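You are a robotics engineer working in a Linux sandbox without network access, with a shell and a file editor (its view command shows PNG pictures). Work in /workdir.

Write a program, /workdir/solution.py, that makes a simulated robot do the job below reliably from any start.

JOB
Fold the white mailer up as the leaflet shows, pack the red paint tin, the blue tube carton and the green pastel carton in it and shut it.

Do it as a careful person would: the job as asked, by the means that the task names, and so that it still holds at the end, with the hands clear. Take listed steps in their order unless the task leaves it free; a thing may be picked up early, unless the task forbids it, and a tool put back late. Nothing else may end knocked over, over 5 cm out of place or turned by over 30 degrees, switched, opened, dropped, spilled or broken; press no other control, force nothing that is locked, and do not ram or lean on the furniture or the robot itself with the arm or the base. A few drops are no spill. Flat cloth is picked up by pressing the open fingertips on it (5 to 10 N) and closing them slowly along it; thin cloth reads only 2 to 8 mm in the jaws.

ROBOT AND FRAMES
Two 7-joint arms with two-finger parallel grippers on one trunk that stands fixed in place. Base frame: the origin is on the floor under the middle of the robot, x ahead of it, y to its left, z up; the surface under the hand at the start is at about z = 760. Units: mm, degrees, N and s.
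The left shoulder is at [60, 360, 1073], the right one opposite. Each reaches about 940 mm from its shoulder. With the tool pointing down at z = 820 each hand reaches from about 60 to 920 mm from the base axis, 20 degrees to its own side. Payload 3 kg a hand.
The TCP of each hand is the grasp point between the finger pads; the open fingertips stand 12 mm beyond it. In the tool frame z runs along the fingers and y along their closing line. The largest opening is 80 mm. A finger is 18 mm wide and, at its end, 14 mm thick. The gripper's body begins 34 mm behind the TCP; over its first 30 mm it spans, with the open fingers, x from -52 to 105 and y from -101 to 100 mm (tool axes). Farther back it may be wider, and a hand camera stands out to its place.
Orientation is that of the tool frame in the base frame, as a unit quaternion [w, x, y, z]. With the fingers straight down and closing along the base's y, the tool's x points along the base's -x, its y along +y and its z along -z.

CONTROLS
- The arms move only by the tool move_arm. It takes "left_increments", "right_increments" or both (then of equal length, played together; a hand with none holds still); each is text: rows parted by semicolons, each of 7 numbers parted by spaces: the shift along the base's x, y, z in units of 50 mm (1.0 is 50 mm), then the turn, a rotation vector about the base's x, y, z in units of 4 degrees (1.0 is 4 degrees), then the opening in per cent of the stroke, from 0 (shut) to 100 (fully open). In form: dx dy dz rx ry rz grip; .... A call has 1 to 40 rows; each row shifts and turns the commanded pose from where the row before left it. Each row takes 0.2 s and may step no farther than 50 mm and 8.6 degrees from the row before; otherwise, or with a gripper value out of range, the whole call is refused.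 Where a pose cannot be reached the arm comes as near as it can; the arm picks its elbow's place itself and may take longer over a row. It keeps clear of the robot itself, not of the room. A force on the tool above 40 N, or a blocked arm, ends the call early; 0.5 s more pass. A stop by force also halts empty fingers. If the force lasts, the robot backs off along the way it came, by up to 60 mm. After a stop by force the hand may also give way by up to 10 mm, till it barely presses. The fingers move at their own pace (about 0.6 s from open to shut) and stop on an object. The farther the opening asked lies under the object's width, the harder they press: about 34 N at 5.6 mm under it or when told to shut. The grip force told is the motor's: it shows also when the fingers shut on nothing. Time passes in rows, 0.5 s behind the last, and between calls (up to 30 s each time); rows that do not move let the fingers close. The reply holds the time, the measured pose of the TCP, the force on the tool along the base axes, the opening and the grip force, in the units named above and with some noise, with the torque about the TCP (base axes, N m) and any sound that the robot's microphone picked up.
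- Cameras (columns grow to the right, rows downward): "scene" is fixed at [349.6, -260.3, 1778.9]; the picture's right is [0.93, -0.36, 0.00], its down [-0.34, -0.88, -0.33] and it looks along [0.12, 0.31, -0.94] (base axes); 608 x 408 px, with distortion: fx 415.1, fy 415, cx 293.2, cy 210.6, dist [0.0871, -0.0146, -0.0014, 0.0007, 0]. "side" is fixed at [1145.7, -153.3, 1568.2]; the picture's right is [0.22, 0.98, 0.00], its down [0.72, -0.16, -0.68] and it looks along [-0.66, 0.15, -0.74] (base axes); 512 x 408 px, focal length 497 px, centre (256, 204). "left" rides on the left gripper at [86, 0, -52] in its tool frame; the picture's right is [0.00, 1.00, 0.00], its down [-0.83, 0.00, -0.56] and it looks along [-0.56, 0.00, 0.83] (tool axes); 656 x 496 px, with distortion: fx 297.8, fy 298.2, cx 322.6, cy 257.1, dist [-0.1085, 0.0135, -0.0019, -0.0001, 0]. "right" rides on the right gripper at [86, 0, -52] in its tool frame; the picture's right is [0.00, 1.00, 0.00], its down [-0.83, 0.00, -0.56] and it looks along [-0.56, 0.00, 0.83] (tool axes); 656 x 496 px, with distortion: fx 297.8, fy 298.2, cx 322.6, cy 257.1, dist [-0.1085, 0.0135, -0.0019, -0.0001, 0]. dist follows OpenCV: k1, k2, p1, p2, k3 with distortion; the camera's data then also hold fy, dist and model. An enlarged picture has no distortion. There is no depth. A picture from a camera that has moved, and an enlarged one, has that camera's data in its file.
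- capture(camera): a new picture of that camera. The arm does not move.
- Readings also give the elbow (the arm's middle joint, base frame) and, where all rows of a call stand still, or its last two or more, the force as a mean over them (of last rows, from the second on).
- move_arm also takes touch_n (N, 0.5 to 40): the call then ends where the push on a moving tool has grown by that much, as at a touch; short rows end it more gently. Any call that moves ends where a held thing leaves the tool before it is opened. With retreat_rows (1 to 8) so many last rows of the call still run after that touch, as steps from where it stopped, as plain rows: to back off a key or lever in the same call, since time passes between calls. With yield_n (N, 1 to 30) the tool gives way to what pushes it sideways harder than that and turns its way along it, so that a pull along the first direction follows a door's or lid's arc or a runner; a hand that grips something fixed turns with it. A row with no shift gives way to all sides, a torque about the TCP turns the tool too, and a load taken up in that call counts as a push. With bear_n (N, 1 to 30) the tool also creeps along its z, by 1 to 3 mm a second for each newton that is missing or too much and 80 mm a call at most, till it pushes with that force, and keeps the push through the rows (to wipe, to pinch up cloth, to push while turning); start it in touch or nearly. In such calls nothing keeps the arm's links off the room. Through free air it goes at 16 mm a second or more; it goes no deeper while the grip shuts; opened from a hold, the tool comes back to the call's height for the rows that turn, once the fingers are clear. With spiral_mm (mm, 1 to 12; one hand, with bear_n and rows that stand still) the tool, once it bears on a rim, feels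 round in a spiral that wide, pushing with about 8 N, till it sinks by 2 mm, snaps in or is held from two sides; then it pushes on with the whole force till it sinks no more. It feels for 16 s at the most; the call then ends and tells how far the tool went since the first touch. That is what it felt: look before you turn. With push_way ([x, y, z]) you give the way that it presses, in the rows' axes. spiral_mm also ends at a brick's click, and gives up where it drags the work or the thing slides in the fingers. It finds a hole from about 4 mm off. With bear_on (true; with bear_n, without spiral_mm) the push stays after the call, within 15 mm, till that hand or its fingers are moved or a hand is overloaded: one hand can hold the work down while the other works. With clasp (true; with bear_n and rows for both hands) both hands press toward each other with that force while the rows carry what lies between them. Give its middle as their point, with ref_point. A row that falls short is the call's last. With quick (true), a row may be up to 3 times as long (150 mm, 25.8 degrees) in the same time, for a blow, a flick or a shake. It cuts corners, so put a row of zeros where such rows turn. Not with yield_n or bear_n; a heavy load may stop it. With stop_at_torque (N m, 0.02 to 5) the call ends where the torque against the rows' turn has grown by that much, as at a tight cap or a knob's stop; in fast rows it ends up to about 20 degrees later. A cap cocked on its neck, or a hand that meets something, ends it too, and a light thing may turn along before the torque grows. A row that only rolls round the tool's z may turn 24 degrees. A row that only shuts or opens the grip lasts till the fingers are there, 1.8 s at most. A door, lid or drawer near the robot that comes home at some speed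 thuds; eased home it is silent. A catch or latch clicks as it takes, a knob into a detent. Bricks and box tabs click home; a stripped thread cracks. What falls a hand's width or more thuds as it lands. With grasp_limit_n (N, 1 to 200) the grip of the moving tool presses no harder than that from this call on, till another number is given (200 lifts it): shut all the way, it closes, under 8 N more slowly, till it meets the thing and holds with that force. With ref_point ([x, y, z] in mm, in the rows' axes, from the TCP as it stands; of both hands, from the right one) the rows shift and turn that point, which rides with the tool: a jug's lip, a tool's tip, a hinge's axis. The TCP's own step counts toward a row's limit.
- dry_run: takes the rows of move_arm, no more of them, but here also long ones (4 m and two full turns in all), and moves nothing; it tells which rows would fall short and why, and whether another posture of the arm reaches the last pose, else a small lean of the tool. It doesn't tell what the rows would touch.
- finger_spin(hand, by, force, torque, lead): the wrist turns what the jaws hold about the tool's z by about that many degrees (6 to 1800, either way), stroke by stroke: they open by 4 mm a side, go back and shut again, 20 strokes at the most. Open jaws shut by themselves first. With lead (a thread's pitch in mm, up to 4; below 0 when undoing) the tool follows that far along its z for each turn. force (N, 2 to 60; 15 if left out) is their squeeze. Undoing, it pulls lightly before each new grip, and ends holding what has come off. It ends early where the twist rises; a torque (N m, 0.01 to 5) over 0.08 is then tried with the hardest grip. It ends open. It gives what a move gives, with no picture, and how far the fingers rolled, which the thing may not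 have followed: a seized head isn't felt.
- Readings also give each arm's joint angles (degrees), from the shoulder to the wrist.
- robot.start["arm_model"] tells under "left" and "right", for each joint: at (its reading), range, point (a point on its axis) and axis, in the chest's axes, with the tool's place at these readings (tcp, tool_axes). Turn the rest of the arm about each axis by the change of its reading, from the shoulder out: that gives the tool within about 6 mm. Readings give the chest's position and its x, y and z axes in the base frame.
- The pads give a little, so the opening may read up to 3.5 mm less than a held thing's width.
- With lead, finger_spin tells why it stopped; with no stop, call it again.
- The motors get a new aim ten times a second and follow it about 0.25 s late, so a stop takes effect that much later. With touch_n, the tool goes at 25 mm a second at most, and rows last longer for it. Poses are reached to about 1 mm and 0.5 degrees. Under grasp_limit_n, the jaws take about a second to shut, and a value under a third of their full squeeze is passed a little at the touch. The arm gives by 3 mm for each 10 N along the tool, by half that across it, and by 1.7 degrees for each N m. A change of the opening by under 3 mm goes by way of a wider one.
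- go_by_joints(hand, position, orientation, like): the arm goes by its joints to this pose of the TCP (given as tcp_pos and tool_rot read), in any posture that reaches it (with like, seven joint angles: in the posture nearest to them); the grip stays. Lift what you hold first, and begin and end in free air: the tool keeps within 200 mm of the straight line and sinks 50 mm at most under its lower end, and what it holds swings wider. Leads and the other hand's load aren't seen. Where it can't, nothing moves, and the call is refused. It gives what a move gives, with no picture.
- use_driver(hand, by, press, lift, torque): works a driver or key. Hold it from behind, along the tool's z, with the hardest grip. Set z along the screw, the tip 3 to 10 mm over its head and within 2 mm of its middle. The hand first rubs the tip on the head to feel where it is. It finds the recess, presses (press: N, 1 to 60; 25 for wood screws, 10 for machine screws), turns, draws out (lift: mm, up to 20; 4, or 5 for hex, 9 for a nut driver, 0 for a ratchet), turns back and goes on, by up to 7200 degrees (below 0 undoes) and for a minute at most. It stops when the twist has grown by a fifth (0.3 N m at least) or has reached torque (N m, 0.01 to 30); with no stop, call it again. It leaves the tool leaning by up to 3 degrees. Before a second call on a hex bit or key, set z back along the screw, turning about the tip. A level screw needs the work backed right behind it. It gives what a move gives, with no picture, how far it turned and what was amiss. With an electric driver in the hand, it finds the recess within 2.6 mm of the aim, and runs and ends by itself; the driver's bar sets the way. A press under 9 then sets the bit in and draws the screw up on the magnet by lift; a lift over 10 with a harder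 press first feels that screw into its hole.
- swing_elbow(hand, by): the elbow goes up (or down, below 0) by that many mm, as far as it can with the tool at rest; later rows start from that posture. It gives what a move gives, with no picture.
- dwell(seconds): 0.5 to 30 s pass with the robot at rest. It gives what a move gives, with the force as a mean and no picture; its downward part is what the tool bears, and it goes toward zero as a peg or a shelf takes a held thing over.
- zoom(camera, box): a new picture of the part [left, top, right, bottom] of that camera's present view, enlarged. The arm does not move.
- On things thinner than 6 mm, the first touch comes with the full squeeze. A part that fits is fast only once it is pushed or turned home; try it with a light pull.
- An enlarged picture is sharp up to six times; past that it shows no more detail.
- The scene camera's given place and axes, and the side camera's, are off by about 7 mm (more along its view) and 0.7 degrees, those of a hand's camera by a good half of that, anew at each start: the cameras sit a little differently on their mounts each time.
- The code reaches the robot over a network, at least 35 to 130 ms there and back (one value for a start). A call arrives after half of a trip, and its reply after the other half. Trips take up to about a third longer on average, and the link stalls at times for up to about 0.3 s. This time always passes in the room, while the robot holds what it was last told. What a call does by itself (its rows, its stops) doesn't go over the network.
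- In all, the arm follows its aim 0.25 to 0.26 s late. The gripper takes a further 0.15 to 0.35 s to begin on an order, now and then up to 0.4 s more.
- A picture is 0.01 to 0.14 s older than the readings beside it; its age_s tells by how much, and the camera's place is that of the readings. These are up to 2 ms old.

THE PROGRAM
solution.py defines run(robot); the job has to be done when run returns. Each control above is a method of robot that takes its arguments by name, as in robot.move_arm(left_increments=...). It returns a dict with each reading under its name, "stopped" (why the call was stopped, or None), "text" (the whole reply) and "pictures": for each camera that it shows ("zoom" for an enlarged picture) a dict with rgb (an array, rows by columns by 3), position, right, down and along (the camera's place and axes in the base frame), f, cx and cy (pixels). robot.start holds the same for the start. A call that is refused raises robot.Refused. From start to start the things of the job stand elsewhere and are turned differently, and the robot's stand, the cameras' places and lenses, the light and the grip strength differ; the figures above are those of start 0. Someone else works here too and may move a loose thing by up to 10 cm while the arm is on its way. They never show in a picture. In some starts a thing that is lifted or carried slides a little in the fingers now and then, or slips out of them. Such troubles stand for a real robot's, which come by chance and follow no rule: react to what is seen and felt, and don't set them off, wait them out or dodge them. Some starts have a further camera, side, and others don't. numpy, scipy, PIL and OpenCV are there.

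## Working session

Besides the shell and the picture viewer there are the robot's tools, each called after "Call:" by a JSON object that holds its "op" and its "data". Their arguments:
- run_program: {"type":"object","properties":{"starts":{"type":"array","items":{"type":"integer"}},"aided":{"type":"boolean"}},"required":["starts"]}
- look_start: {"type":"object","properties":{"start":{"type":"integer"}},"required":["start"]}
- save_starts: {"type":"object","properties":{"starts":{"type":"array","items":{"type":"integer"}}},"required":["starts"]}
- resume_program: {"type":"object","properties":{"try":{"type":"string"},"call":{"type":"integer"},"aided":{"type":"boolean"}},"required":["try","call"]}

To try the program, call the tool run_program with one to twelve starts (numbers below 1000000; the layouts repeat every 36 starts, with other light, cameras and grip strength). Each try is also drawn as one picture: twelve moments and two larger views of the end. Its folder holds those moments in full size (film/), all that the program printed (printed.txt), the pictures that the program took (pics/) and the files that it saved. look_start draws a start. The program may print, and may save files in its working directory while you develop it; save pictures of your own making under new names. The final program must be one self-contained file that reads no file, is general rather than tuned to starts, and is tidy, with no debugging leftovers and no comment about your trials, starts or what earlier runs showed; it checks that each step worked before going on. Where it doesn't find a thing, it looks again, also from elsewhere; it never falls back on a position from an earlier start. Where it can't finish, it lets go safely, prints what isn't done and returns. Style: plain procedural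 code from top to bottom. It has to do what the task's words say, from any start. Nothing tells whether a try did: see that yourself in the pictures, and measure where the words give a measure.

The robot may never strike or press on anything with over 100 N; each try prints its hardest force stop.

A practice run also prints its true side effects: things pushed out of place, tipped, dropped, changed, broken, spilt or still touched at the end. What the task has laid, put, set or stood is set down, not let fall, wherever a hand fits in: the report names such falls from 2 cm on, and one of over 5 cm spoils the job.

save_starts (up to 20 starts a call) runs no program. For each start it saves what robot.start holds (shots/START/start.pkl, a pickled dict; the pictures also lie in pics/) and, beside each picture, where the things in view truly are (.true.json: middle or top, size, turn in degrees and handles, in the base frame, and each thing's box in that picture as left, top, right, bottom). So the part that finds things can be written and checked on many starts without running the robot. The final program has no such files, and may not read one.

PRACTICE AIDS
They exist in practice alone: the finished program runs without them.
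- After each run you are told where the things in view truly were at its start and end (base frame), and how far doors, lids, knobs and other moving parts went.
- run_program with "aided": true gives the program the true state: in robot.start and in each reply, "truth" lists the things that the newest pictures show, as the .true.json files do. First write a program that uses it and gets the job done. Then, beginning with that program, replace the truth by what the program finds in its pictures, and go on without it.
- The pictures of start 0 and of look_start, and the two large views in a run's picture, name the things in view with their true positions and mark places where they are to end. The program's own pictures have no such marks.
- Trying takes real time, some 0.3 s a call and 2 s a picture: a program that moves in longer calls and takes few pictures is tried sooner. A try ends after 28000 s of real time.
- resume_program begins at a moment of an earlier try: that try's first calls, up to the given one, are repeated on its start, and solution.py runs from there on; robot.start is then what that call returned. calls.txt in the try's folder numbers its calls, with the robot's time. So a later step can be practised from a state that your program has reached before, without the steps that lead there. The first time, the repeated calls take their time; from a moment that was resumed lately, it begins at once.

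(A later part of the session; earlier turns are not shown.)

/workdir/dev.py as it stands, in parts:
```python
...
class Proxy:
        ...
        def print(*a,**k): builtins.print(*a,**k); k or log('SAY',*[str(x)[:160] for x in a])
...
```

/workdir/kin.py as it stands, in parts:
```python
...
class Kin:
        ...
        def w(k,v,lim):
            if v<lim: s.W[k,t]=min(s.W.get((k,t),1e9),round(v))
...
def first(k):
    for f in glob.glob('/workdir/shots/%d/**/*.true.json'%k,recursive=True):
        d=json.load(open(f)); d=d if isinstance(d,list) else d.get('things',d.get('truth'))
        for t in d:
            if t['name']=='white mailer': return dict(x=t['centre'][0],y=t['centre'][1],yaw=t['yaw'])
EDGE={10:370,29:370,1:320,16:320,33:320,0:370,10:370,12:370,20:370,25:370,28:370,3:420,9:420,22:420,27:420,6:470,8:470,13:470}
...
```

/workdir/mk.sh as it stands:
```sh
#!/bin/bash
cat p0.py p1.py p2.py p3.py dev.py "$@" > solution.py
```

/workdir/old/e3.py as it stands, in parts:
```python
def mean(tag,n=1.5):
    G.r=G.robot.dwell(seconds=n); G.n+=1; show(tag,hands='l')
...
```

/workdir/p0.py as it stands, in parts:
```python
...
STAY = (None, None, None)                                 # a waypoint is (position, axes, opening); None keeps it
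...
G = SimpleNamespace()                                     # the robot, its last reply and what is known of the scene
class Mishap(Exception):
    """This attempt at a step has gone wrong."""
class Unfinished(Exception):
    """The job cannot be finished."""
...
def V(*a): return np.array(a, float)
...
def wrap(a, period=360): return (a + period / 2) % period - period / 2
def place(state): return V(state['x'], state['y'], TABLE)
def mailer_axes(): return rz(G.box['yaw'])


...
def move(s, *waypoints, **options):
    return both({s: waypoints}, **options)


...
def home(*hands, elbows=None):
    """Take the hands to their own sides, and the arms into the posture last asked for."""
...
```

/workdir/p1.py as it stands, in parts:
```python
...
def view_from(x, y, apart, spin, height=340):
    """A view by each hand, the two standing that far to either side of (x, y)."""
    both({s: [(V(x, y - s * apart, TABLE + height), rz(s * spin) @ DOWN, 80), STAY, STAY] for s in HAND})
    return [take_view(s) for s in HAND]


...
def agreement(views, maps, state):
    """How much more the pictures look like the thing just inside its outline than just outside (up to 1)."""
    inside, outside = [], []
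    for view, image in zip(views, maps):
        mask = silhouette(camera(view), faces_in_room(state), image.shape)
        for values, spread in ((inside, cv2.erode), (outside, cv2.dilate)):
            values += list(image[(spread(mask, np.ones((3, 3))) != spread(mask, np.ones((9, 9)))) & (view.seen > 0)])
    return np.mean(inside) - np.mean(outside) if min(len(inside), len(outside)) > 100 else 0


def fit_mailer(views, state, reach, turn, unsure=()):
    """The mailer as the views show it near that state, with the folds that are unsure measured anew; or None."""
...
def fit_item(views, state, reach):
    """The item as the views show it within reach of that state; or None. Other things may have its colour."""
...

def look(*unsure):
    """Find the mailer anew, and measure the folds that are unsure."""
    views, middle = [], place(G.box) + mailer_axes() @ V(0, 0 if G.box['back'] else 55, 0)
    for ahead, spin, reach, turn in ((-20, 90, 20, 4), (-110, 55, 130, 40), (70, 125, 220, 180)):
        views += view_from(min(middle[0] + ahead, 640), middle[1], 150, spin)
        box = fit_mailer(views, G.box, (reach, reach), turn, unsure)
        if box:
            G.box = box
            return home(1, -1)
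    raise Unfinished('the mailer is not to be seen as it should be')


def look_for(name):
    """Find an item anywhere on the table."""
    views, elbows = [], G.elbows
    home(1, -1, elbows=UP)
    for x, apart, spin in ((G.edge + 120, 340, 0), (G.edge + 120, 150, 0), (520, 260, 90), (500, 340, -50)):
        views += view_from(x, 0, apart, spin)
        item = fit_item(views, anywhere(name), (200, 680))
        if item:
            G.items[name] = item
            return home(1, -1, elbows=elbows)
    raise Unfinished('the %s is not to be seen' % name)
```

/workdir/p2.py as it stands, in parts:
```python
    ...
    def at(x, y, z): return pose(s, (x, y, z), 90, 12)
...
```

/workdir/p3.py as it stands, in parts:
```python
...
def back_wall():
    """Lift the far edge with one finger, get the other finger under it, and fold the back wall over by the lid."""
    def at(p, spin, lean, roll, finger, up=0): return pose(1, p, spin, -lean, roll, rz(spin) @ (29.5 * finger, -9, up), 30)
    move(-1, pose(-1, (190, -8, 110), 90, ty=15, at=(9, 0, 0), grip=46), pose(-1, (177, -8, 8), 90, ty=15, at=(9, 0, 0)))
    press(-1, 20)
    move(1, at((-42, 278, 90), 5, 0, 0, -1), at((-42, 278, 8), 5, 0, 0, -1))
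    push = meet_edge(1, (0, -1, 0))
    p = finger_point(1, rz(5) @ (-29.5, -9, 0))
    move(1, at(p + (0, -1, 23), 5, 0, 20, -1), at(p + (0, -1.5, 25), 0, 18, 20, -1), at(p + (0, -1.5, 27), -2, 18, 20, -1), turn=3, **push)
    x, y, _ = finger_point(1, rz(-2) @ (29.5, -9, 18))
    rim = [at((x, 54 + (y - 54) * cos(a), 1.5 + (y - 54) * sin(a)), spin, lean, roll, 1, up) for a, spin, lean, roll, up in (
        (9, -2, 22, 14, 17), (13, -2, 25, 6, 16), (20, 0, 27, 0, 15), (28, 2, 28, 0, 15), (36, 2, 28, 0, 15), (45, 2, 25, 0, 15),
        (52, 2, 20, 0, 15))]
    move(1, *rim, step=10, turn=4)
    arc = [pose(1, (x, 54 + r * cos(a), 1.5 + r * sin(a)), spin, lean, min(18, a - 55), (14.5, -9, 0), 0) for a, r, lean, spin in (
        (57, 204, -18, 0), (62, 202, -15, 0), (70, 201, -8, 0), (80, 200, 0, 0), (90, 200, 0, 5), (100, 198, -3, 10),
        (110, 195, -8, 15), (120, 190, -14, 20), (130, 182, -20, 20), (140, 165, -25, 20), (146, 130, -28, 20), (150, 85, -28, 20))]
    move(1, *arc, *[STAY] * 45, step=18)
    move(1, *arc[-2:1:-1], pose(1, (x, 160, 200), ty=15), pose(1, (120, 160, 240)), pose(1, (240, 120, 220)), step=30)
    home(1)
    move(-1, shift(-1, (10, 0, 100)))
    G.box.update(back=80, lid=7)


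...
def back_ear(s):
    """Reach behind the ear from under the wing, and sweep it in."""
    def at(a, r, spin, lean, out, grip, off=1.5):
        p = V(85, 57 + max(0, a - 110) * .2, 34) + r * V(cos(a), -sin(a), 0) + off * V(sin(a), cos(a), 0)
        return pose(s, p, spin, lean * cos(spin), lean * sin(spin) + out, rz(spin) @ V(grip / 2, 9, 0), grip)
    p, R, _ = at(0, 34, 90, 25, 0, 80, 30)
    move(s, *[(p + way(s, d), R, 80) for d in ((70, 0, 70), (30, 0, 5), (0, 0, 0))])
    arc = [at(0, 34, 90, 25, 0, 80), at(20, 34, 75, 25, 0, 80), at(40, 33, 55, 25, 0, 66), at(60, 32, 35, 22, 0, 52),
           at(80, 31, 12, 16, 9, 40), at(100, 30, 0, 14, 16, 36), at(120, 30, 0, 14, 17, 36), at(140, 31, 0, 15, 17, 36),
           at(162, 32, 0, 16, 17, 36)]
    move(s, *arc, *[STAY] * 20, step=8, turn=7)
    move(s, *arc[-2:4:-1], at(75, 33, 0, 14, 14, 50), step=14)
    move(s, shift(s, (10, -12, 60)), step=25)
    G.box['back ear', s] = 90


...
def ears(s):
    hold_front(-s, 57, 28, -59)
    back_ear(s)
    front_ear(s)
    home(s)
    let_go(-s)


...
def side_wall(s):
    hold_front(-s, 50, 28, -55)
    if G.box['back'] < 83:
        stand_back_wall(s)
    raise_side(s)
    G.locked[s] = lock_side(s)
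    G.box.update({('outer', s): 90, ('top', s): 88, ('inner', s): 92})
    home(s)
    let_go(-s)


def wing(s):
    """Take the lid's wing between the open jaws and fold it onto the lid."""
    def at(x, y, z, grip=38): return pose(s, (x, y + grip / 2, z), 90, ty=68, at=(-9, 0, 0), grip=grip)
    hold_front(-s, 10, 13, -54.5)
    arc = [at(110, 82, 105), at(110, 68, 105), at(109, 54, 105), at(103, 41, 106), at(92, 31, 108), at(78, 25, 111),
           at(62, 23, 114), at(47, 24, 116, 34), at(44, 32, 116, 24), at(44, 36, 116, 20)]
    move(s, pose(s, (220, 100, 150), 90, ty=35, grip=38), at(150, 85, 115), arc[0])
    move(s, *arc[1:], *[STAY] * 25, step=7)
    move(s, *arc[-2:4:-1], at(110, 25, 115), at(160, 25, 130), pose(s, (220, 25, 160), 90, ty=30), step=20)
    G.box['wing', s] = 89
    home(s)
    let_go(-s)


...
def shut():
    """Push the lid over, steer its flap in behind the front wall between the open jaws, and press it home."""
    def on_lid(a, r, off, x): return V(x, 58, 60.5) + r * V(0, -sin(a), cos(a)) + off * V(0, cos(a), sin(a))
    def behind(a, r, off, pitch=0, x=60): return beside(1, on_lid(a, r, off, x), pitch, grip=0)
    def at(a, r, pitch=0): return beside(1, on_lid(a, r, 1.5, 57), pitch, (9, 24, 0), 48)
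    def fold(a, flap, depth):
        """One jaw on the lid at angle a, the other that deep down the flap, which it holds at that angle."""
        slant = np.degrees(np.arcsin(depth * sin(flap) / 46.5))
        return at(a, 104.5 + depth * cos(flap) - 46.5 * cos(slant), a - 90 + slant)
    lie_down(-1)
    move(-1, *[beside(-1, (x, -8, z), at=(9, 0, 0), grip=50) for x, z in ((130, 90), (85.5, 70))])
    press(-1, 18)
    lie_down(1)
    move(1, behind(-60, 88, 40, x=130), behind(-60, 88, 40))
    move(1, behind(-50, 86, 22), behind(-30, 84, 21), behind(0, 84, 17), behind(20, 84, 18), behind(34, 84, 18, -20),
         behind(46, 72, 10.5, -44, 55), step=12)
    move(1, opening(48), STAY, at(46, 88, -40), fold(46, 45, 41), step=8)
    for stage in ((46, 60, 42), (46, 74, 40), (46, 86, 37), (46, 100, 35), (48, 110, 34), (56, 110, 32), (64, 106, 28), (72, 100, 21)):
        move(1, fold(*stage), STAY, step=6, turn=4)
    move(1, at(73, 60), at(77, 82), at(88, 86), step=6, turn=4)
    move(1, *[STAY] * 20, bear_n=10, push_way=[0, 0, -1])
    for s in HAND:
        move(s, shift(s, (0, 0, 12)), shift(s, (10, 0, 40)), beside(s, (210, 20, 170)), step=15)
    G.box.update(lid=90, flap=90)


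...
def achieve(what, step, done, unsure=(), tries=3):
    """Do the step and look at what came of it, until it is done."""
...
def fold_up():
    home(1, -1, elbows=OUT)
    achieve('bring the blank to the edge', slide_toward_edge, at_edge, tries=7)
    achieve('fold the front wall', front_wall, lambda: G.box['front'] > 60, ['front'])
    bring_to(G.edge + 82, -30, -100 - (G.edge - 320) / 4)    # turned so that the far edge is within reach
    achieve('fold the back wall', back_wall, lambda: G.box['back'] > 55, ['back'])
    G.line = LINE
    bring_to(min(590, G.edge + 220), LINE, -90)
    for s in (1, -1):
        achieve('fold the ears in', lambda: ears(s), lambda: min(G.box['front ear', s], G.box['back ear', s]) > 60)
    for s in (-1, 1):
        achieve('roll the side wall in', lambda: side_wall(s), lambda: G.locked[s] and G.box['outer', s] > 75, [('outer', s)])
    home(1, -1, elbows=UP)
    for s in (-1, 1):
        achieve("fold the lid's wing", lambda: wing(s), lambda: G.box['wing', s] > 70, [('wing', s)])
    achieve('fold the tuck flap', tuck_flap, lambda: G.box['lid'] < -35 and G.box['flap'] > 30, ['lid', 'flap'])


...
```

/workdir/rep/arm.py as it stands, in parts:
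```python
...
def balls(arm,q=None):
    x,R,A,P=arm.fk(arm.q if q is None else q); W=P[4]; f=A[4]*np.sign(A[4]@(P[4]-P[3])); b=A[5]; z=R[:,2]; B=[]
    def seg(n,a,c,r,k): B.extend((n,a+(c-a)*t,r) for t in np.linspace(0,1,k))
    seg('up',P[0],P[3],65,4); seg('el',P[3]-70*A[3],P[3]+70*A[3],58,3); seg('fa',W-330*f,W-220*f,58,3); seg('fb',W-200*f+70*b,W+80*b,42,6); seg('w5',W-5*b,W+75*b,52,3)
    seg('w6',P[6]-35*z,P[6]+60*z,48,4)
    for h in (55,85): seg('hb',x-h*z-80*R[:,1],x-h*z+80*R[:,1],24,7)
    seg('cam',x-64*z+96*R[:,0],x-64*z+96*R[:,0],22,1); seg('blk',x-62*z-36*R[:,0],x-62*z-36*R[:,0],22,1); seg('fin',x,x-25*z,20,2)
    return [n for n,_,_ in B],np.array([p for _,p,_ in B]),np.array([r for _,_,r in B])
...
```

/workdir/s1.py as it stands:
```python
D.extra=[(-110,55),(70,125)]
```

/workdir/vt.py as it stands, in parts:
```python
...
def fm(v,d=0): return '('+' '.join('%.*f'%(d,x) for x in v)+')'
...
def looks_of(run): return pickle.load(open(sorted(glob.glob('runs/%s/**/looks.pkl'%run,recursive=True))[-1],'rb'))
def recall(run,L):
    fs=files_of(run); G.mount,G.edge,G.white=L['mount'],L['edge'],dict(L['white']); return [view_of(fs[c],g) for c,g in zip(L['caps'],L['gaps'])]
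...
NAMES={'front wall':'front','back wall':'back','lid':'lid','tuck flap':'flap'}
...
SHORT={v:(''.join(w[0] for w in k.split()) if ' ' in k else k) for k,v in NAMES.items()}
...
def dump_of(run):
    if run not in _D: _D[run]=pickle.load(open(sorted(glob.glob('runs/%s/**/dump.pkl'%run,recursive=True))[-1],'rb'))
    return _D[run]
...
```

```bash
cd /workdir && cat vt.py t5.py && nproc
```

```text
import glob,json,pickle,time,sys
for f in ['p0.py','p1.py','p2.py','p3.py']: exec(compile(open('/workdir/'+f).read(),f,'exec'))
np.set_printoptions(precision=1, suppress=True, linewidth=160)
G.white={s:V(.06,.02) for s in HAND}
def fm(v,d=0): return '('+' '.join('%.*f'%(d,x) for x in v)+')'
def loadpic(f):
    d=json.load(open(f[:-4]+'.json')); d['rgb']=cv2.imread(f)[:,:,::-1].copy(); return d
def files_of(run): return [f for f in sorted(glob.glob('runs/%s/pics/*.png'%run)) if int(f.split('/')[-1].split('_')[0]) and f[:-4].split('_')[-1] in('left','right')]
def view_of(f,gap=80):
    v=as_view(1 if 'right' in f[-10:] else -1,loadpic(f),gap); v.f=f; return v
def views_of(run): return [view_of(f) for f in files_of(run)]
def looks_of(run): return pickle.load(open(sorted(glob.glob('runs/%s/**/looks.pkl'%run,recursive=True))[-1],'rb'))
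def recall(run,L):
    fs=files_of(run); G.mount,G.edge,G.white=L['mount'],L['edge'],dict(L['white']); return [view_of(fs[c],g) for c,g in zip(L['caps'],L['gaps'])]
def start_truth(k):
    T={}
    for f in glob.glob('shots/%d/**/*.true.json'%(k%36),recursive=True):
        d=json.load(open(f)); d=d if isinstance(d,list) else d.get('things',d.get('truth'))
        for t in d: T[t['name']]=t
    return T
def rgb(a): return np.clip((np.exp(a)-6)*1.3,0,255).astype(np.uint8)[...,::-1].copy()
def overlay(v,state,im=None,col=(0,0,255)):
    im=rgb(v.colours) if im is None else im
    for face in faces_in_room(state)[::1 if state['name'] in ITEMS else 2]: cv2.polylines(im,[(16*through(camera(v),face)).astype(np.int32)],True,col,1,cv2.LINE_AA,4)
    return im
def crop(v,im,state,m=30):
    p=through(camera(v),np.vstack(faces_in_room(state))); a=np.maximum(p.min(0)-m,0).astype(int); b=(p.max(0)+m).astype(int); return im[a[1]:b[1],a[0]:b[0]]
def sheet(ims,cols,scale=1):
    ims=[cv2.resize(i if i.ndim==3 else cv2.cvtColor(i,cv2.COLOR_GRAY2BGR),None,fx=scale,fy=scale,interpolation=cv2.INTER_AREA if scale<1 else cv2.INTER_CUBIC) for i in ims]
    h,w=max(i.shape[0] for i in ims),max(i.shape[1] for i in ims)
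    ims=[np.pad(i,((0,h-i.shape[0]),(0,w-i.shape[1]),(0,0))) for i in ims]; ims+=[ims[0]*0]*(-len(ims)%cols)
    cv2.imwrite('v/o.png',np.vstack([np.hstack(ims[i:i+cols]) for i in range(0,len(ims),cols)]))
NAMES={'front wall':'front','back wall':'back','lid':'lid','tuck flap':'flap'}
for _w,_s in (('left',-1),('right',1)):
    for _a,_b in (('front ear','front ear'),('back ear','back ear'),('lid wing','wing'),('outer wall','outer'),('wall top','top'),('inner wall','inner')): NAMES[_w+' '+_a]=(_b,_s)
SHORT={v:(''.join(w[0] for w in k.split()) if ' ' in k else k) for k,v in NAMES.items()}
_D={}
def dump_of(run):
    if run not in _D: _D[run]=pickle.load(open(sorted(glob.glob('runs/%s/**/dump.pkl'%run,recursive=True))[-1],'rb'))
    return _D[run]
def full_truth(run,n):
    st=dict.fromkeys(FOLDS,0); st['name']='mailer'; D=dump_of(run); m=n
    while m<len(D) and (not D[m]['hands'] or D[m]['tag'] in('fit_mailer','home','look','fold_up','bring_to','pack_all','run')): m+=1
    for d in D[:m]:
        for t in d.get('truth',[]):
            if t['name']=='white mailer': st.update(x=t['centre'][0],y=t['centre'][1],yaw=t['yaw'])
            k=NAMES.get(t['name'][13:])
            if k: st[k]=t['now']
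    return st
from vt import *
sub=[int(c) for c in sys.argv[1]]; rng=np.random.default_rng(0); E=[]
for run in sys.argv[2:]:
    last=None
    for L in looks_of(run):
        if L['kind']!='mailer' or len(L['caps'])!=6: continue
        vs=recall(run,L); vs=[vs[k] for k in sub]; T=full_truth(run,L['n']); un=list(L['args'][2])
        if T['back']<30 and rng.random()<.6: continue
        pr={k:(v if k=='name' else 0 if abs(v)<3 else v+rng.uniform(-3,3)) for k,v in T.items()}; pr.update(x=T['x']+rng.uniform(-8,8),y=T['y']+rng.uniform(-8,8),yaw=T['yaw']+rng.uniform(-2,2))
        if max(T['outer',s] for s in HAND)>80: pr.update(front=89,back=89)
        if last: un+=[k for k in T if k[0] in('front ear','back ear') and T[k]-last[k]>40]
        if any(k[0]=='back ear' for k in un): un.insert(0,'back'); pr['back']=66
        last=T; t=time.time(); r=fit_mailer(vs,pr,(40,40),8,un)
        if not r: print(run[4:],L['n'],'NONE q%.2f'%G.quality); continue
        e=V(r['x']-T['x'],r['y']-T['y'],wrap(r['yaw']-T['yaw'])); E.append(e)
        print(L['n'],'%.2f'%G.quality,fm(e,1),*['%s%.0f/%.0f'%(SHORT[k],r[k],T[k]) for k in SHORT if k in un or abs(r[k]-T[k])>5],end=' | ',flush=True)
    print()
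print('t%.0f'%(time.time()-t),'mean',fm(np.mean(E,0),1),'rms',fm(np.sqrt(np.mean(np.square(E),0)),1),'max',fm(np.abs(E).max(0),1))
2
```

```bash
cd /workdir && python3 - <<'E'
import re
s=open('p1.py').read()
old=s[s.index("        for values, spread in ((inside"):s.index("    return np.mean(inside)")]
new='''        n = max(1, round(400 / np.linalg.norm(view.at - place(state))))
        for values, spread in ((inside, cv2.erode), (outside, cv2.dilate)):
            values += list(image[(spread(mask, None, iterations=n) != spread(mask, None, iterations=4 * n)) & (view.seen > 0)])
'''
s=s.replace(old,new)
old=s[s.index("def look(*unsure)"):s.index("def look_for")]
new='''def look(*unsure):
    """Find the mailer anew, and measure the folds that are unsure."""
    x, y, _ = place(G.box) + mailer_axes() @ V(0, 0 if G.box['back'] else 55, 0)
    views = []
    for stands in (((-20, 150, 90), (-110, 150, 55), (70, 150, 125)), ((-100, 120, 0), (0, 260, 90))):
        for ahead, apart, spin in stands:
            views += view_from(min(x + ahead, 640), y, apart, spin)
        for reach, turn in ((40, 8), (150, 60)):
            box = fit_mailer(views, G.box, (reach, reach), turn, unsure)
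            if box:
                G.box = box
                return home(1, -1)
    raise Unfinished('the mailer is not to be seen as it should be')


'''
s=s.replace(old,new)
open('p1.py','w').write(s)
E
cat > t6.py <<'E'
from vt import *
for run in sys.argv[1:]:
    o=[]
    for L in looks_of(run):
        if L['kind']!='item' or len(L['caps'])!=1: continue
        vs=recall(run,L); r=fit_item(vs,L['state'],*L['args']); t=L['truth']
        o.append('%d %s h%.0f q%.2f %s'%(L['n'],L['state']['name'][0],vs[0].at[2]-760,G.quality,fm([r['x']-t['x'],r['y']-t['y'],wrap(r['yaw']-t['yaw'],180)],1) if r and t else '-' if r else 'NONE'))
    print(run,' | '.join(o))
E
python3 t6.py 034_start1 034_start6 034_start28
```

```text
034_start1 21 r h214 q0.83 (0.5 -0.5 -0.8) | 23 r h125 q0.80 (0.0 -0.5 -2.0) | 32 g h213 q0.99 (-0.5 0.5 0.2) | 34 g h125 q0.98 (-0.5 0.5 -0.3) | 40 g h216 q0.98 (0.0 1.5 0.3) | 42 g h212 q0.99 (0.0 1.0 0.3) | 44 g h123 q0.98 (0.0 1.0 -0.2) | 53 b h214 q1.00 (-1.0 1.0 0.2) | 55 b h125 q0.98 (-1.0 1.0 0.9) | 345 r h214 q0.97 (1.0 0.5 0.0) | 347 r h124 q0.87 (0.0 -1.0 0.0) | 356 r h236 q0.92 (1.5 -0.5 -0.2) | 369 b h214 q1.00 (0.0 1.0 0.0) | 371 b h122 q0.99 (1.0 1.0 0.0) | 385 b h235 q0.00 NONE | 392 b h213 q1.00 (0.0 1.5 0.6) | 394 b h122 q0.99 (0.0 2.0 0.6) | 403 b h234 q0.99 (0.0 1.0 -0.2) | 416 g h212 q0.98 (0.5 0.5 0.6) | 418 g h127 q0.98 (0.5 1.0 0.0) | 427 g h236 q0.98 (0.5 1.5 -1.5)
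034_start6 21 b h214 q0.96 (-1.0 0.0 -1.0) | 23 b h124 q0.98 (0.0 -2.0 -0.3) | 32 r h213 q0.79 (1.5 -0.5 0.0) | 34 r h125 q0.77 (1.5 1.5 0.6)
034_start28 21 r h217 q0.87 (1.5 -1.5 0.2) | 23 r h123 q0.85 (1.5 -0.5 2.0) | 32 b h214 q0.86 (1.0 1.0 0.5) | 34 b h123 q0.99 (1.0 1.0 -0.1)
```

```bash
cd /workdir && python3 - <<'E'
s=open('p3.py').read()
def rep(a,b):
    global s
    assert s.count(a)==1,a
    s=s.replace(a,b)
rep("""    move(1, *arc, *[STAY] * 45, step=18)
""","""    move(1, *arc[:-2], step=18)
    move(1, *arc[-2:], step=10, touch_n=9)
    move(1, *[STAY] * 40)
""")
rep("    G.box['back ear', s] = 90\n","    G.box.update({('back ear', s): 90, 'back': 66})\n")
rep("    if G.box['back'] < 83:\n","    if not G.locked[-s]:\n")
rep("at(44, 32, 116, 24), at(44, 36, 116, 20)]","at(44, 32, 116, 24), at(44, 40, 116, 16)]")
rep("*arc[1:], *[STAY] * 25, step=7)","*arc[1:], *[STAY] * 45, step=7)")
rep("G.box['wing', s] = 89","G.box['wing', s] = 93")
rep("""        move(1, fold(*stage), STAY, step=6, turn=4)
""","""        if move(1, fold(*stage), STAY, step=6, turn=4, touch_n=15):
            raise Mishap('the lid is stuck')
""")
rep("""        achieve('fold the ears in', lambda: ears(s), lambda: min(G.box['front ear', s], G.box['back ear', s]) > 60)
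""","""        pair = [('front ear', s), ('back ear', s)]
        achieve('fold the ears in', lambda: ears(s), lambda: min(G.box[ear] for ear in pair) > 65, ['back', *pair])
""")
open('p3.py','w').write(s)
E
cat chk.py wr; sed -n 1,200p kin.py | head -70
```

```text
exec(open('rr.py').read())
a=[float(x) for x in sys.argv[1:]]
_achieve=achieve
def achieve(what,*r,**k):
    D.k=D.__dict__.get('k',0)+1; log('==',D.k,what); snap('A%d_%d'%(a[0],D.k)); _achieve(what,*r,**k)
R=start(edge=a[0],c=a[1:3],yaw=a[3],items=((560,300,30),(560,-330,0),(560,-520,0))); run(R); keep()
#!/bin/bash
python3 - "$1" <<'F'
import sys,re
seen={}
for l in open(sys.argv[1]):
    if l[0]!='#':
        if not l.startswith('STATE') or len(sys.argv)>2: print(l.rstrip()[:170])
        else: last=l
        continue
    w=l.split()
    if 'STOP' in l: print(' '.join(w[:6]))
    for x in w:
        m=re.match(r'([wlr]:\w*>[\w:-]+):(\d+)$',x)
        if m:
            k,v=m[1],int(m[2])
            if 'near' in k and v<28 or 'j6' in k and v<12 or re.search('pad|fin|palm',k) and v<30: continue
            seen[w[1]+' '+k]=max(v,seen.get(w[1]+' '+k,0))
print(last.rstrip()); print('; '.join('%s:%d'%kv for kv in seen.items()))
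F
"""kinematics-only stand-in: joint margins, wall clearance, arm gap over the whole program"""
import sys,pickle; sys.path.insert(0,'/workdir/rep')
from arm import Arm,balls,gap
import os
src=''.join(open('/workdir/'+f).read() for f in ['p0.py','p1.py','p2.py','p3.py'])
for kv in os.environ.get('SUB','').split('@@'):
    if kv: a,b=kv.split('=>'); assert a in src,a; src=src.replace(a,b)
exec(compile(src,'prog','exec'))
LAY=pickle.load(open('/workdir/lay.pkl','rb'))
def tag():
    f=sys._getframe(2)
    while f.f_code.co_name in('both','move','<lambda>','view_from','take_posture','<listcomp>','home','press','meet_edge','move_arm','note','go_by_joints'): f=f.f_back
    return f.f_code.co_name
class Kin:
    class Refused(Exception): pass
    def __init__(s,k):
        S=pickle.load(open('/workdir/shots/%d/start.pkl'%k,'rb')); s.A={}; s.P={}; s.W={}; s.g={}; s.F={}; s.t=0
        for h in ('left','right'):
            A=s.A[h]=Arm(h); s.P[h]=[V(*S[h+'_tcp_pos']),Rot.from_quat(np.roll(S[h+'_tool_rot'],-1)).as_matrix()]; s.g[h]=80; s.F[h]=V(0,0,0)
            A.q=V(*S[h+'_joint angles'])*(1 if h=='right' else 1); A.ik(*s.P[h],n=30)
        s.start=s.reply()
    def reply(s,heard=''):
        r=dict(stopped=None,text='',heard=heard,t=s.t)
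        for h in s.A: r.update({h+'_tcp_pos':s.P[h][0],h+'_tool_rot':np.roll(Rot.from_matrix(s.P[h][1]).as_quat(),1),h+'_wrist_force':s.F[h],h+'_gripper_width':max(s.g[h],G.__dict__.get('thick',2.5)),h+'_joint angles':s.A[h].q.copy(),h+'_elbow':s.A[h].fk(s.A[h].q)[3][3]})
        return r
    def note(s,hs):
        t=tag()
        def w(k,v,lim):
            if v<lim: s.W[k,t]=min(s.W.get((k,t),1e9),round(v))
        for h in hs:
            A=s.A[h]; e=A.ik(*s.P[h]); w(h[0]+'miss',-e,-1.5); m=np.minimum(A.q-A.rng[:,0],A.rng[:,1]-A.q); m[3]=min(A.q[3]-21,174-A.q[3]); w(h[0]+'j%d'%(m.argmin()+1),m.min(),8); w(h[0]+'j6lo',A.q[5],10)
        n,p,r=balls(s.A['right']); w('wall',(p[:,1]-r).min()-min(-699,min(LAY[G.k][n][0][1] for n in ITEMS)-350),45); w('gap',gap(s.A['left'],s.A['right'])[0],18)
    def go_by_joints(s,hand,position,orientation,like):
        s.P[hand]=[V(*position),Rot.from_quat(np.roll(orientation,-1)).as_matrix()]; A=s.A[hand]; A.q=V(*like); A.ik(*s.P[hand],n=30); s.note([hand]); s.t+=2; return s.reply()
    def move_arm(s,bear_n=0,push_way=(0,0,-1),**kw):
        rows={h:np.array([[float(x) for x in r.split()] for r in kw[h+'_increments'].split(';')]) for h in s.A if h+'_increments' in kw}
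        for i in range(len(next(iter(rows.values())))):
            for h,r in rows.items():
                assert np.linalg.norm(r[i,:3])<1.001 and np.linalg.norm(r[i,3:6])<2.151 and 0<=r[i,6]<=100
                s.P[h]=[s.P[h][0]+50*r[i,:3],Rot.from_rotvec(np.radians(4*r[i,3:6])).as_matrix()@s.P[h][1]]; s.g[h]=r[i,6]*.8; s.F[h]=-bear_n*V(*push_way)
            s.t+=.2
            if any(np.abs(r[i,:6]).max()>0 for r in rows.values()): s.note(rows)
        s.t+=.5; return s.reply('click')
def calibrate(views): return True
def take_view(s): return SimpleNamespace(at=V(0,0,2000))
def table_edge(views): return G.E
def fit_mailer(views,state,*a):
    if G.__dict__.get('box'): return G.box
    return {**state,**G.first}
def fit_item(views,state,reach):
    if state['level']: return state
    if 'items' in G.__dict__: return dict(G.items[state['name']])
    p,y=LAY[G.k][state['name']]; return dict(state,x=p[0],y=p[1],yaw=y)
_pick,_lock,_meet,_pack,_park=pick,lock_side,meet_edge,pack,park
def pick(s,name,*a): G.thick=ITEMS[name][1]; return _pick(s,name,*a)
def lock_side(s,*a): G.thick=9; r=_lock(s,*a); G.thick=2.5; return r
def ears(s,f=ears): f(s); G.box["back"]=66
def hold_front(*a,f=hold_front): G.thick=2.5; return f(*a)
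def carry(*a,f=carry): G.thick=2.5; return f(*a)
def meet_edge(s,d): move(s,shift(s,V(*d)*7+(0,0,-6))); return dict(bear_n=4,push_way=list(way(s,d)))
import glob,json
def first(k):
    for f in glob.glob('/workdir/shots/%d/**/*.true.json'%k,recursive=True):
        d=json.load(open(f)); d=d if isinstance(d,list) else d.get('things',d.get('truth'))
        for t in d:
            if t['name']=='white mailer': return dict(x=t['centre'][0],y=t['centre'][1],yaw=t['yaw'])
EDGE={10:370,29:370,1:320,16:320,33:320,0:370,10:370,12:370,20:370,25:370,28:370,3:420,9:420,22:420,27:420,6:470,8:470,13:470}
if __name__=='__main__':
    W={}
    for k in map(int,sys.argv[1:]):
```

```bash
cd /workdir && cat dv.py; python3 - <<'E'
from vt import *
D=dump_of('034_start1')
for d in D:
    if d['tag']=='shut' and 1 in d['hands']:
        T={SHORT[NAMES[t['name'][13:]]]:round(t['now']) for t in d.get('truth',[]) if t['name'][13:] in NAMES}
        print(d['n'],fm(d['R'].T@V(*d['right_wrist_force'])),'w%.0f'%d['right_gripper_width'],{k:T[k] for k in T if k in('lid','flap','llw','rlw')},(d['stopped'] or '')[:20])
E
```

```text
# dv.py run_start a b keys [p]   : angles (and poses with p) from dump
import sys,glob,pickle,numpy as np
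from scipy.spatial.transform import Rotation as Rot
D=pickle.load(open(sorted(glob.glob('runs/%s/**/dump.pkl'%sys.argv[1],recursive=True))[-1],'rb'))
a,b=int(sys.argv[2]),int(sys.argv[3]); keys=sys.argv[4].split(','); P=len(sys.argv)>5
def sh(k): k=k.replace('white mailer ',''); return ''.join(w[0] for w in k.split()) if ' ' in k else k
f=lambda v:'('+' '.join('%.0f'%x for x in v).replace('-0','0')+')'
for d in D:
    if not a<=d['n']<=b: continue
    T={sh(t['name']):t for t in d.get('truth',[])}; o='%d%s:'%(d['n'],d['tag'])
    for k in keys:
        t=T.get(k)
        o+=' -' if t is None else ' %.0f'%t['now'] if 'now' in t else ' '+f(d['R'].T@(t['centre']-d['c']))+'%.0f/%.0f'%((t['yaw']-np.degrees(np.arctan2(d['R'][1,0],d['R'][0,0]))+180)%360-180,t.get('tilt',0))
    if P:
        for s in d['hands']:
            h='right' if s==1 else 'left'; q=d[h+'_tool_rot']; R=Rot.from_quat([*q[1:],q[0]]).as_matrix()
            o+=' %s%s F%s w%.1f'%(h[0],f(d['R'].T@(d[h+'_tcp_pos']+12*R[:,2]-d['c'])*(s,1,1)),f(d['R'].T@d[h+'_wrist_force']*(s,1,1)),d[h+'_gripper_width'])
        if d['stopped']: o+=' STOP'+('' if 'touch_n' in d['kw'] else d['stopped'][9:75])
    print(o,end='\n' if P else ' | ')
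444 (0 -0 -1) w0 {'rlw': 91, 'lid': -53, 'llw': 87} 
445 (0 1 0) w0 {'llw': 88, 'rlw': 90, 'lid': 45} 
446 (-0 -1 1) w49 {'llw': 88, 'rlw': 90, 'lid': 38} 
447 (-1 -0 0) w48 {'llw': 88, 'rlw': 90, 'lid': 40} 
448 (-1 -1 2) w48 {'llw': 88, 'rlw': 90, 'lid': 40} 
449 (-1 -2 3) w49 {'llw': 88, 'rlw': 90, 'lid': 39} 
450 (2 -3 2) w49 {'llw': 88, 'rlw': 90, 'lid': 38} 
451 (1 -3 2) w49 {'llw': 88, 'rlw': 90, 'lid': 40} 
452 (-1 1 9) w49 {'llw': 87, 'rlw': 90, 'lid': 40} 
453 (-1 8 26) w50 {'llw': 87, 'rlw': 90, 'lid': 40} 
454 (-2 1 8) w49 {'llw': 87, 'rlw': 90, 'lid': 40} stopped in row 3 (ri
478 (0 -1 -0) w0 {'llw': 87, 'lid': 7} 
479 (2 1 1) w0 {'llw': 88, 'rlw': 90, 'lid': 40} 
480 (-0 -0 1) w48 {'llw': 88, 'rlw': 90, 'lid': 40} 
481 (-0 0 0) w48 {'llw': 88, 'rlw': 90, 'lid': 41} 
482 (-0 2 1) w48 {'llw': 88, 'rlw': 90, 'lid': 40} 
483 (-0 0 1) w48 {'llw': 88, 'rlw': 90, 'lid': 40} 
484 (0 -2 1) w48 {'llw': 88, 'rlw': 90, 'lid': 40} 
485 (-0 -3 2) w48 {'llw': 88, 'rlw': 90, 'lid': 41} 
486 (-1 -1 4) w48 {'llw': 88, 'rlw': 90, 'lid': 47} 
487 (-2 1 3) w49 {'llw': 88, 'rlw': 90, 'lid': 56} 
488 (-1 -1 7) w49 {'llw': 88, 'rlw': 90} 
489 (-0 1 1) w48 {'llw': 88, 'rlw': 90} stopped in row 7 (ri
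490 (1 -0 2) w48 {'llw': 88, 'rlw': 90} 
491 (1 -1 10) w48 {'llw': 88, 'rlw': 90} 
492 (0 -0 -1) w48 {'llw': 88, 'lid': 91, 'rlw': 90} 
```

```bash
cd /workdir && timeout 500 python3 kin.py 3 13 16 22 33 2>&1 | tail -8 | cut -c1-400; echo "D.override=False" > s1.py; ./mk.sh s1.py; python3 -c "import ast;ast.parse(open('solution.py').read())"
```

```text
The mailer is folded, packed and shut.
The mailer is folded, packed and shut.
The mailer is folded, packed and shut.
The mailer is folded, packed and shut.
The mailer is folded, packed and shut.
gap front_ear:17(3) raise_side:8(3) lock_side:10(3)
lj6lo hold_front:6(16)
wall look:6(16) raise_side:23(16) pick:42(3) back_wall:42(16) achieve:44(22) carry:43(22)
```

```bash
cd /workdir && sed -n 70,100p kin.py; cat > k2.py <<'E'
import sys; ks=sys.argv[1:]; sys.argv=sys.argv[:1]
src=open('kin.py').read().replace("if __name__=='__main__':","if 0:")
src=src.replace("        n,p,r=balls(s.A['right']); w('wall'","        n,p,r=balls(s.A['right']); s.mw=min(s.__dict__.get('mw',999),(p[:,1]-r).min()+699); w('wall'")
exec(src)
_vf=view_from
def view_from(x,y,apart,spin,height=340):
    R=G.robot; R.mw=999; r=_vf(x,y,apart,spin,height)
    if R.mw<45: print('view',round(x),round(y),apart,spin,'margin %.0f'%R.mw,np.round(R.A['right'].q),G.elbows[:2])
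    return r
for k in map(int,ks):
    G.__dict__.clear(); G.k=k; G.first=first(k); G.E=EDGE[k]; run(Kin(k))
E
python3 k2.py 16 3 22
```

```text
    for k in map(int,sys.argv[1:]):
        G.__dict__.clear(); G.k=k; G.E=EDGE.get(k,LAY[k]['edge']); G.first=first(k); R=Kin(k); run(R)
        for key,v in R.W.items():
            if v<W.get(key,(1e9,))[0]: W[key]=(v,k)
    for kind in sorted({a for a,b in W}): print(kind,' '.join('%s:%d(%d)'%(b,*v) for (a,b),v in W.items() if a==kind))
view 347 0 150 55 margin 40 [-90.  52. 136. 146. -33.  78.  12.] [-75, 40]
view 527 0 150 125 margin 44 [-63.  51. 107. 119. -48.  84. -65.] [-75, 40]
view 436 -40 150 90 margin 34 [-84.  53. 123. 137. -42.  82. -30.] [-75, 40]
view 346 -40 150 55 margin 16 [-98.  56. 139. 149. -34.  81.   7.] [-75, 40]
view 526 -40 150 125 margin 20 [-70.  53. 110. 122. -49.  85. -68.] [-75, 40]
view 382 -30 150 90 margin 20 [-86.  58. 129. 143. -41.  84. -24.] [-75, 40]
view 292 -30 150 55 margin 6 [-97.  61. 145. 154. -31.  83.  13.] [-75, 40]
view 472 -30 150 125 margin 9 [-73.  58. 116. 129. -50.  87. -62.] [-75, 40]
The mailer is folded, packed and shut.
view 437 -62 150 55 margin 39 [-95.  47. 128. 139. -36.  77.  -3.] [-75, 40]
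view 617 -62 150 125 margin 44 [-60.  48.  97. 106. -48.  84. -78.] [-75, 40]
view 392 -30 150 55 margin 35 [-92.  50. 132. 143. -36.  79.   5.] [-75, 40]
view 572 -30 150 125 margin 39 [-62.  51. 103. 113. -49.  85. -71.] [-75, 40]
The mailer is folded, packed and shut.
view 482 -30 150 90 margin 42 [-75.  52. 116. 129. -46.  83. -31.] [-75, 40]
view 392 -30 150 55 margin 30 [-90.  53. 130. 142. -38.  80.   7.] [-75, 40]
view 572 -30 150 125 margin 35 [-61.  54. 104. 112. -52.  87. -70.] [-75, 40]
The mailer is folded, packed and shut.
```

```bash
cd /workdir && sed -i 's/views += view_from(min(x + ahead, 640), y, apart, spin)/views += view_from(np.clip(x + ahead, 350, 640), max(y, 30), apart, spin)/' p1.py && python3 k2.py 16 3 22
```

```text
The mailer is folded, packed and shut.
The mailer is folded, packed and shut.
The mailer is folded, packed and shut.
```

```bash
cd /workdir && ./mk.sh s1.py
```

```text
(no output)
```

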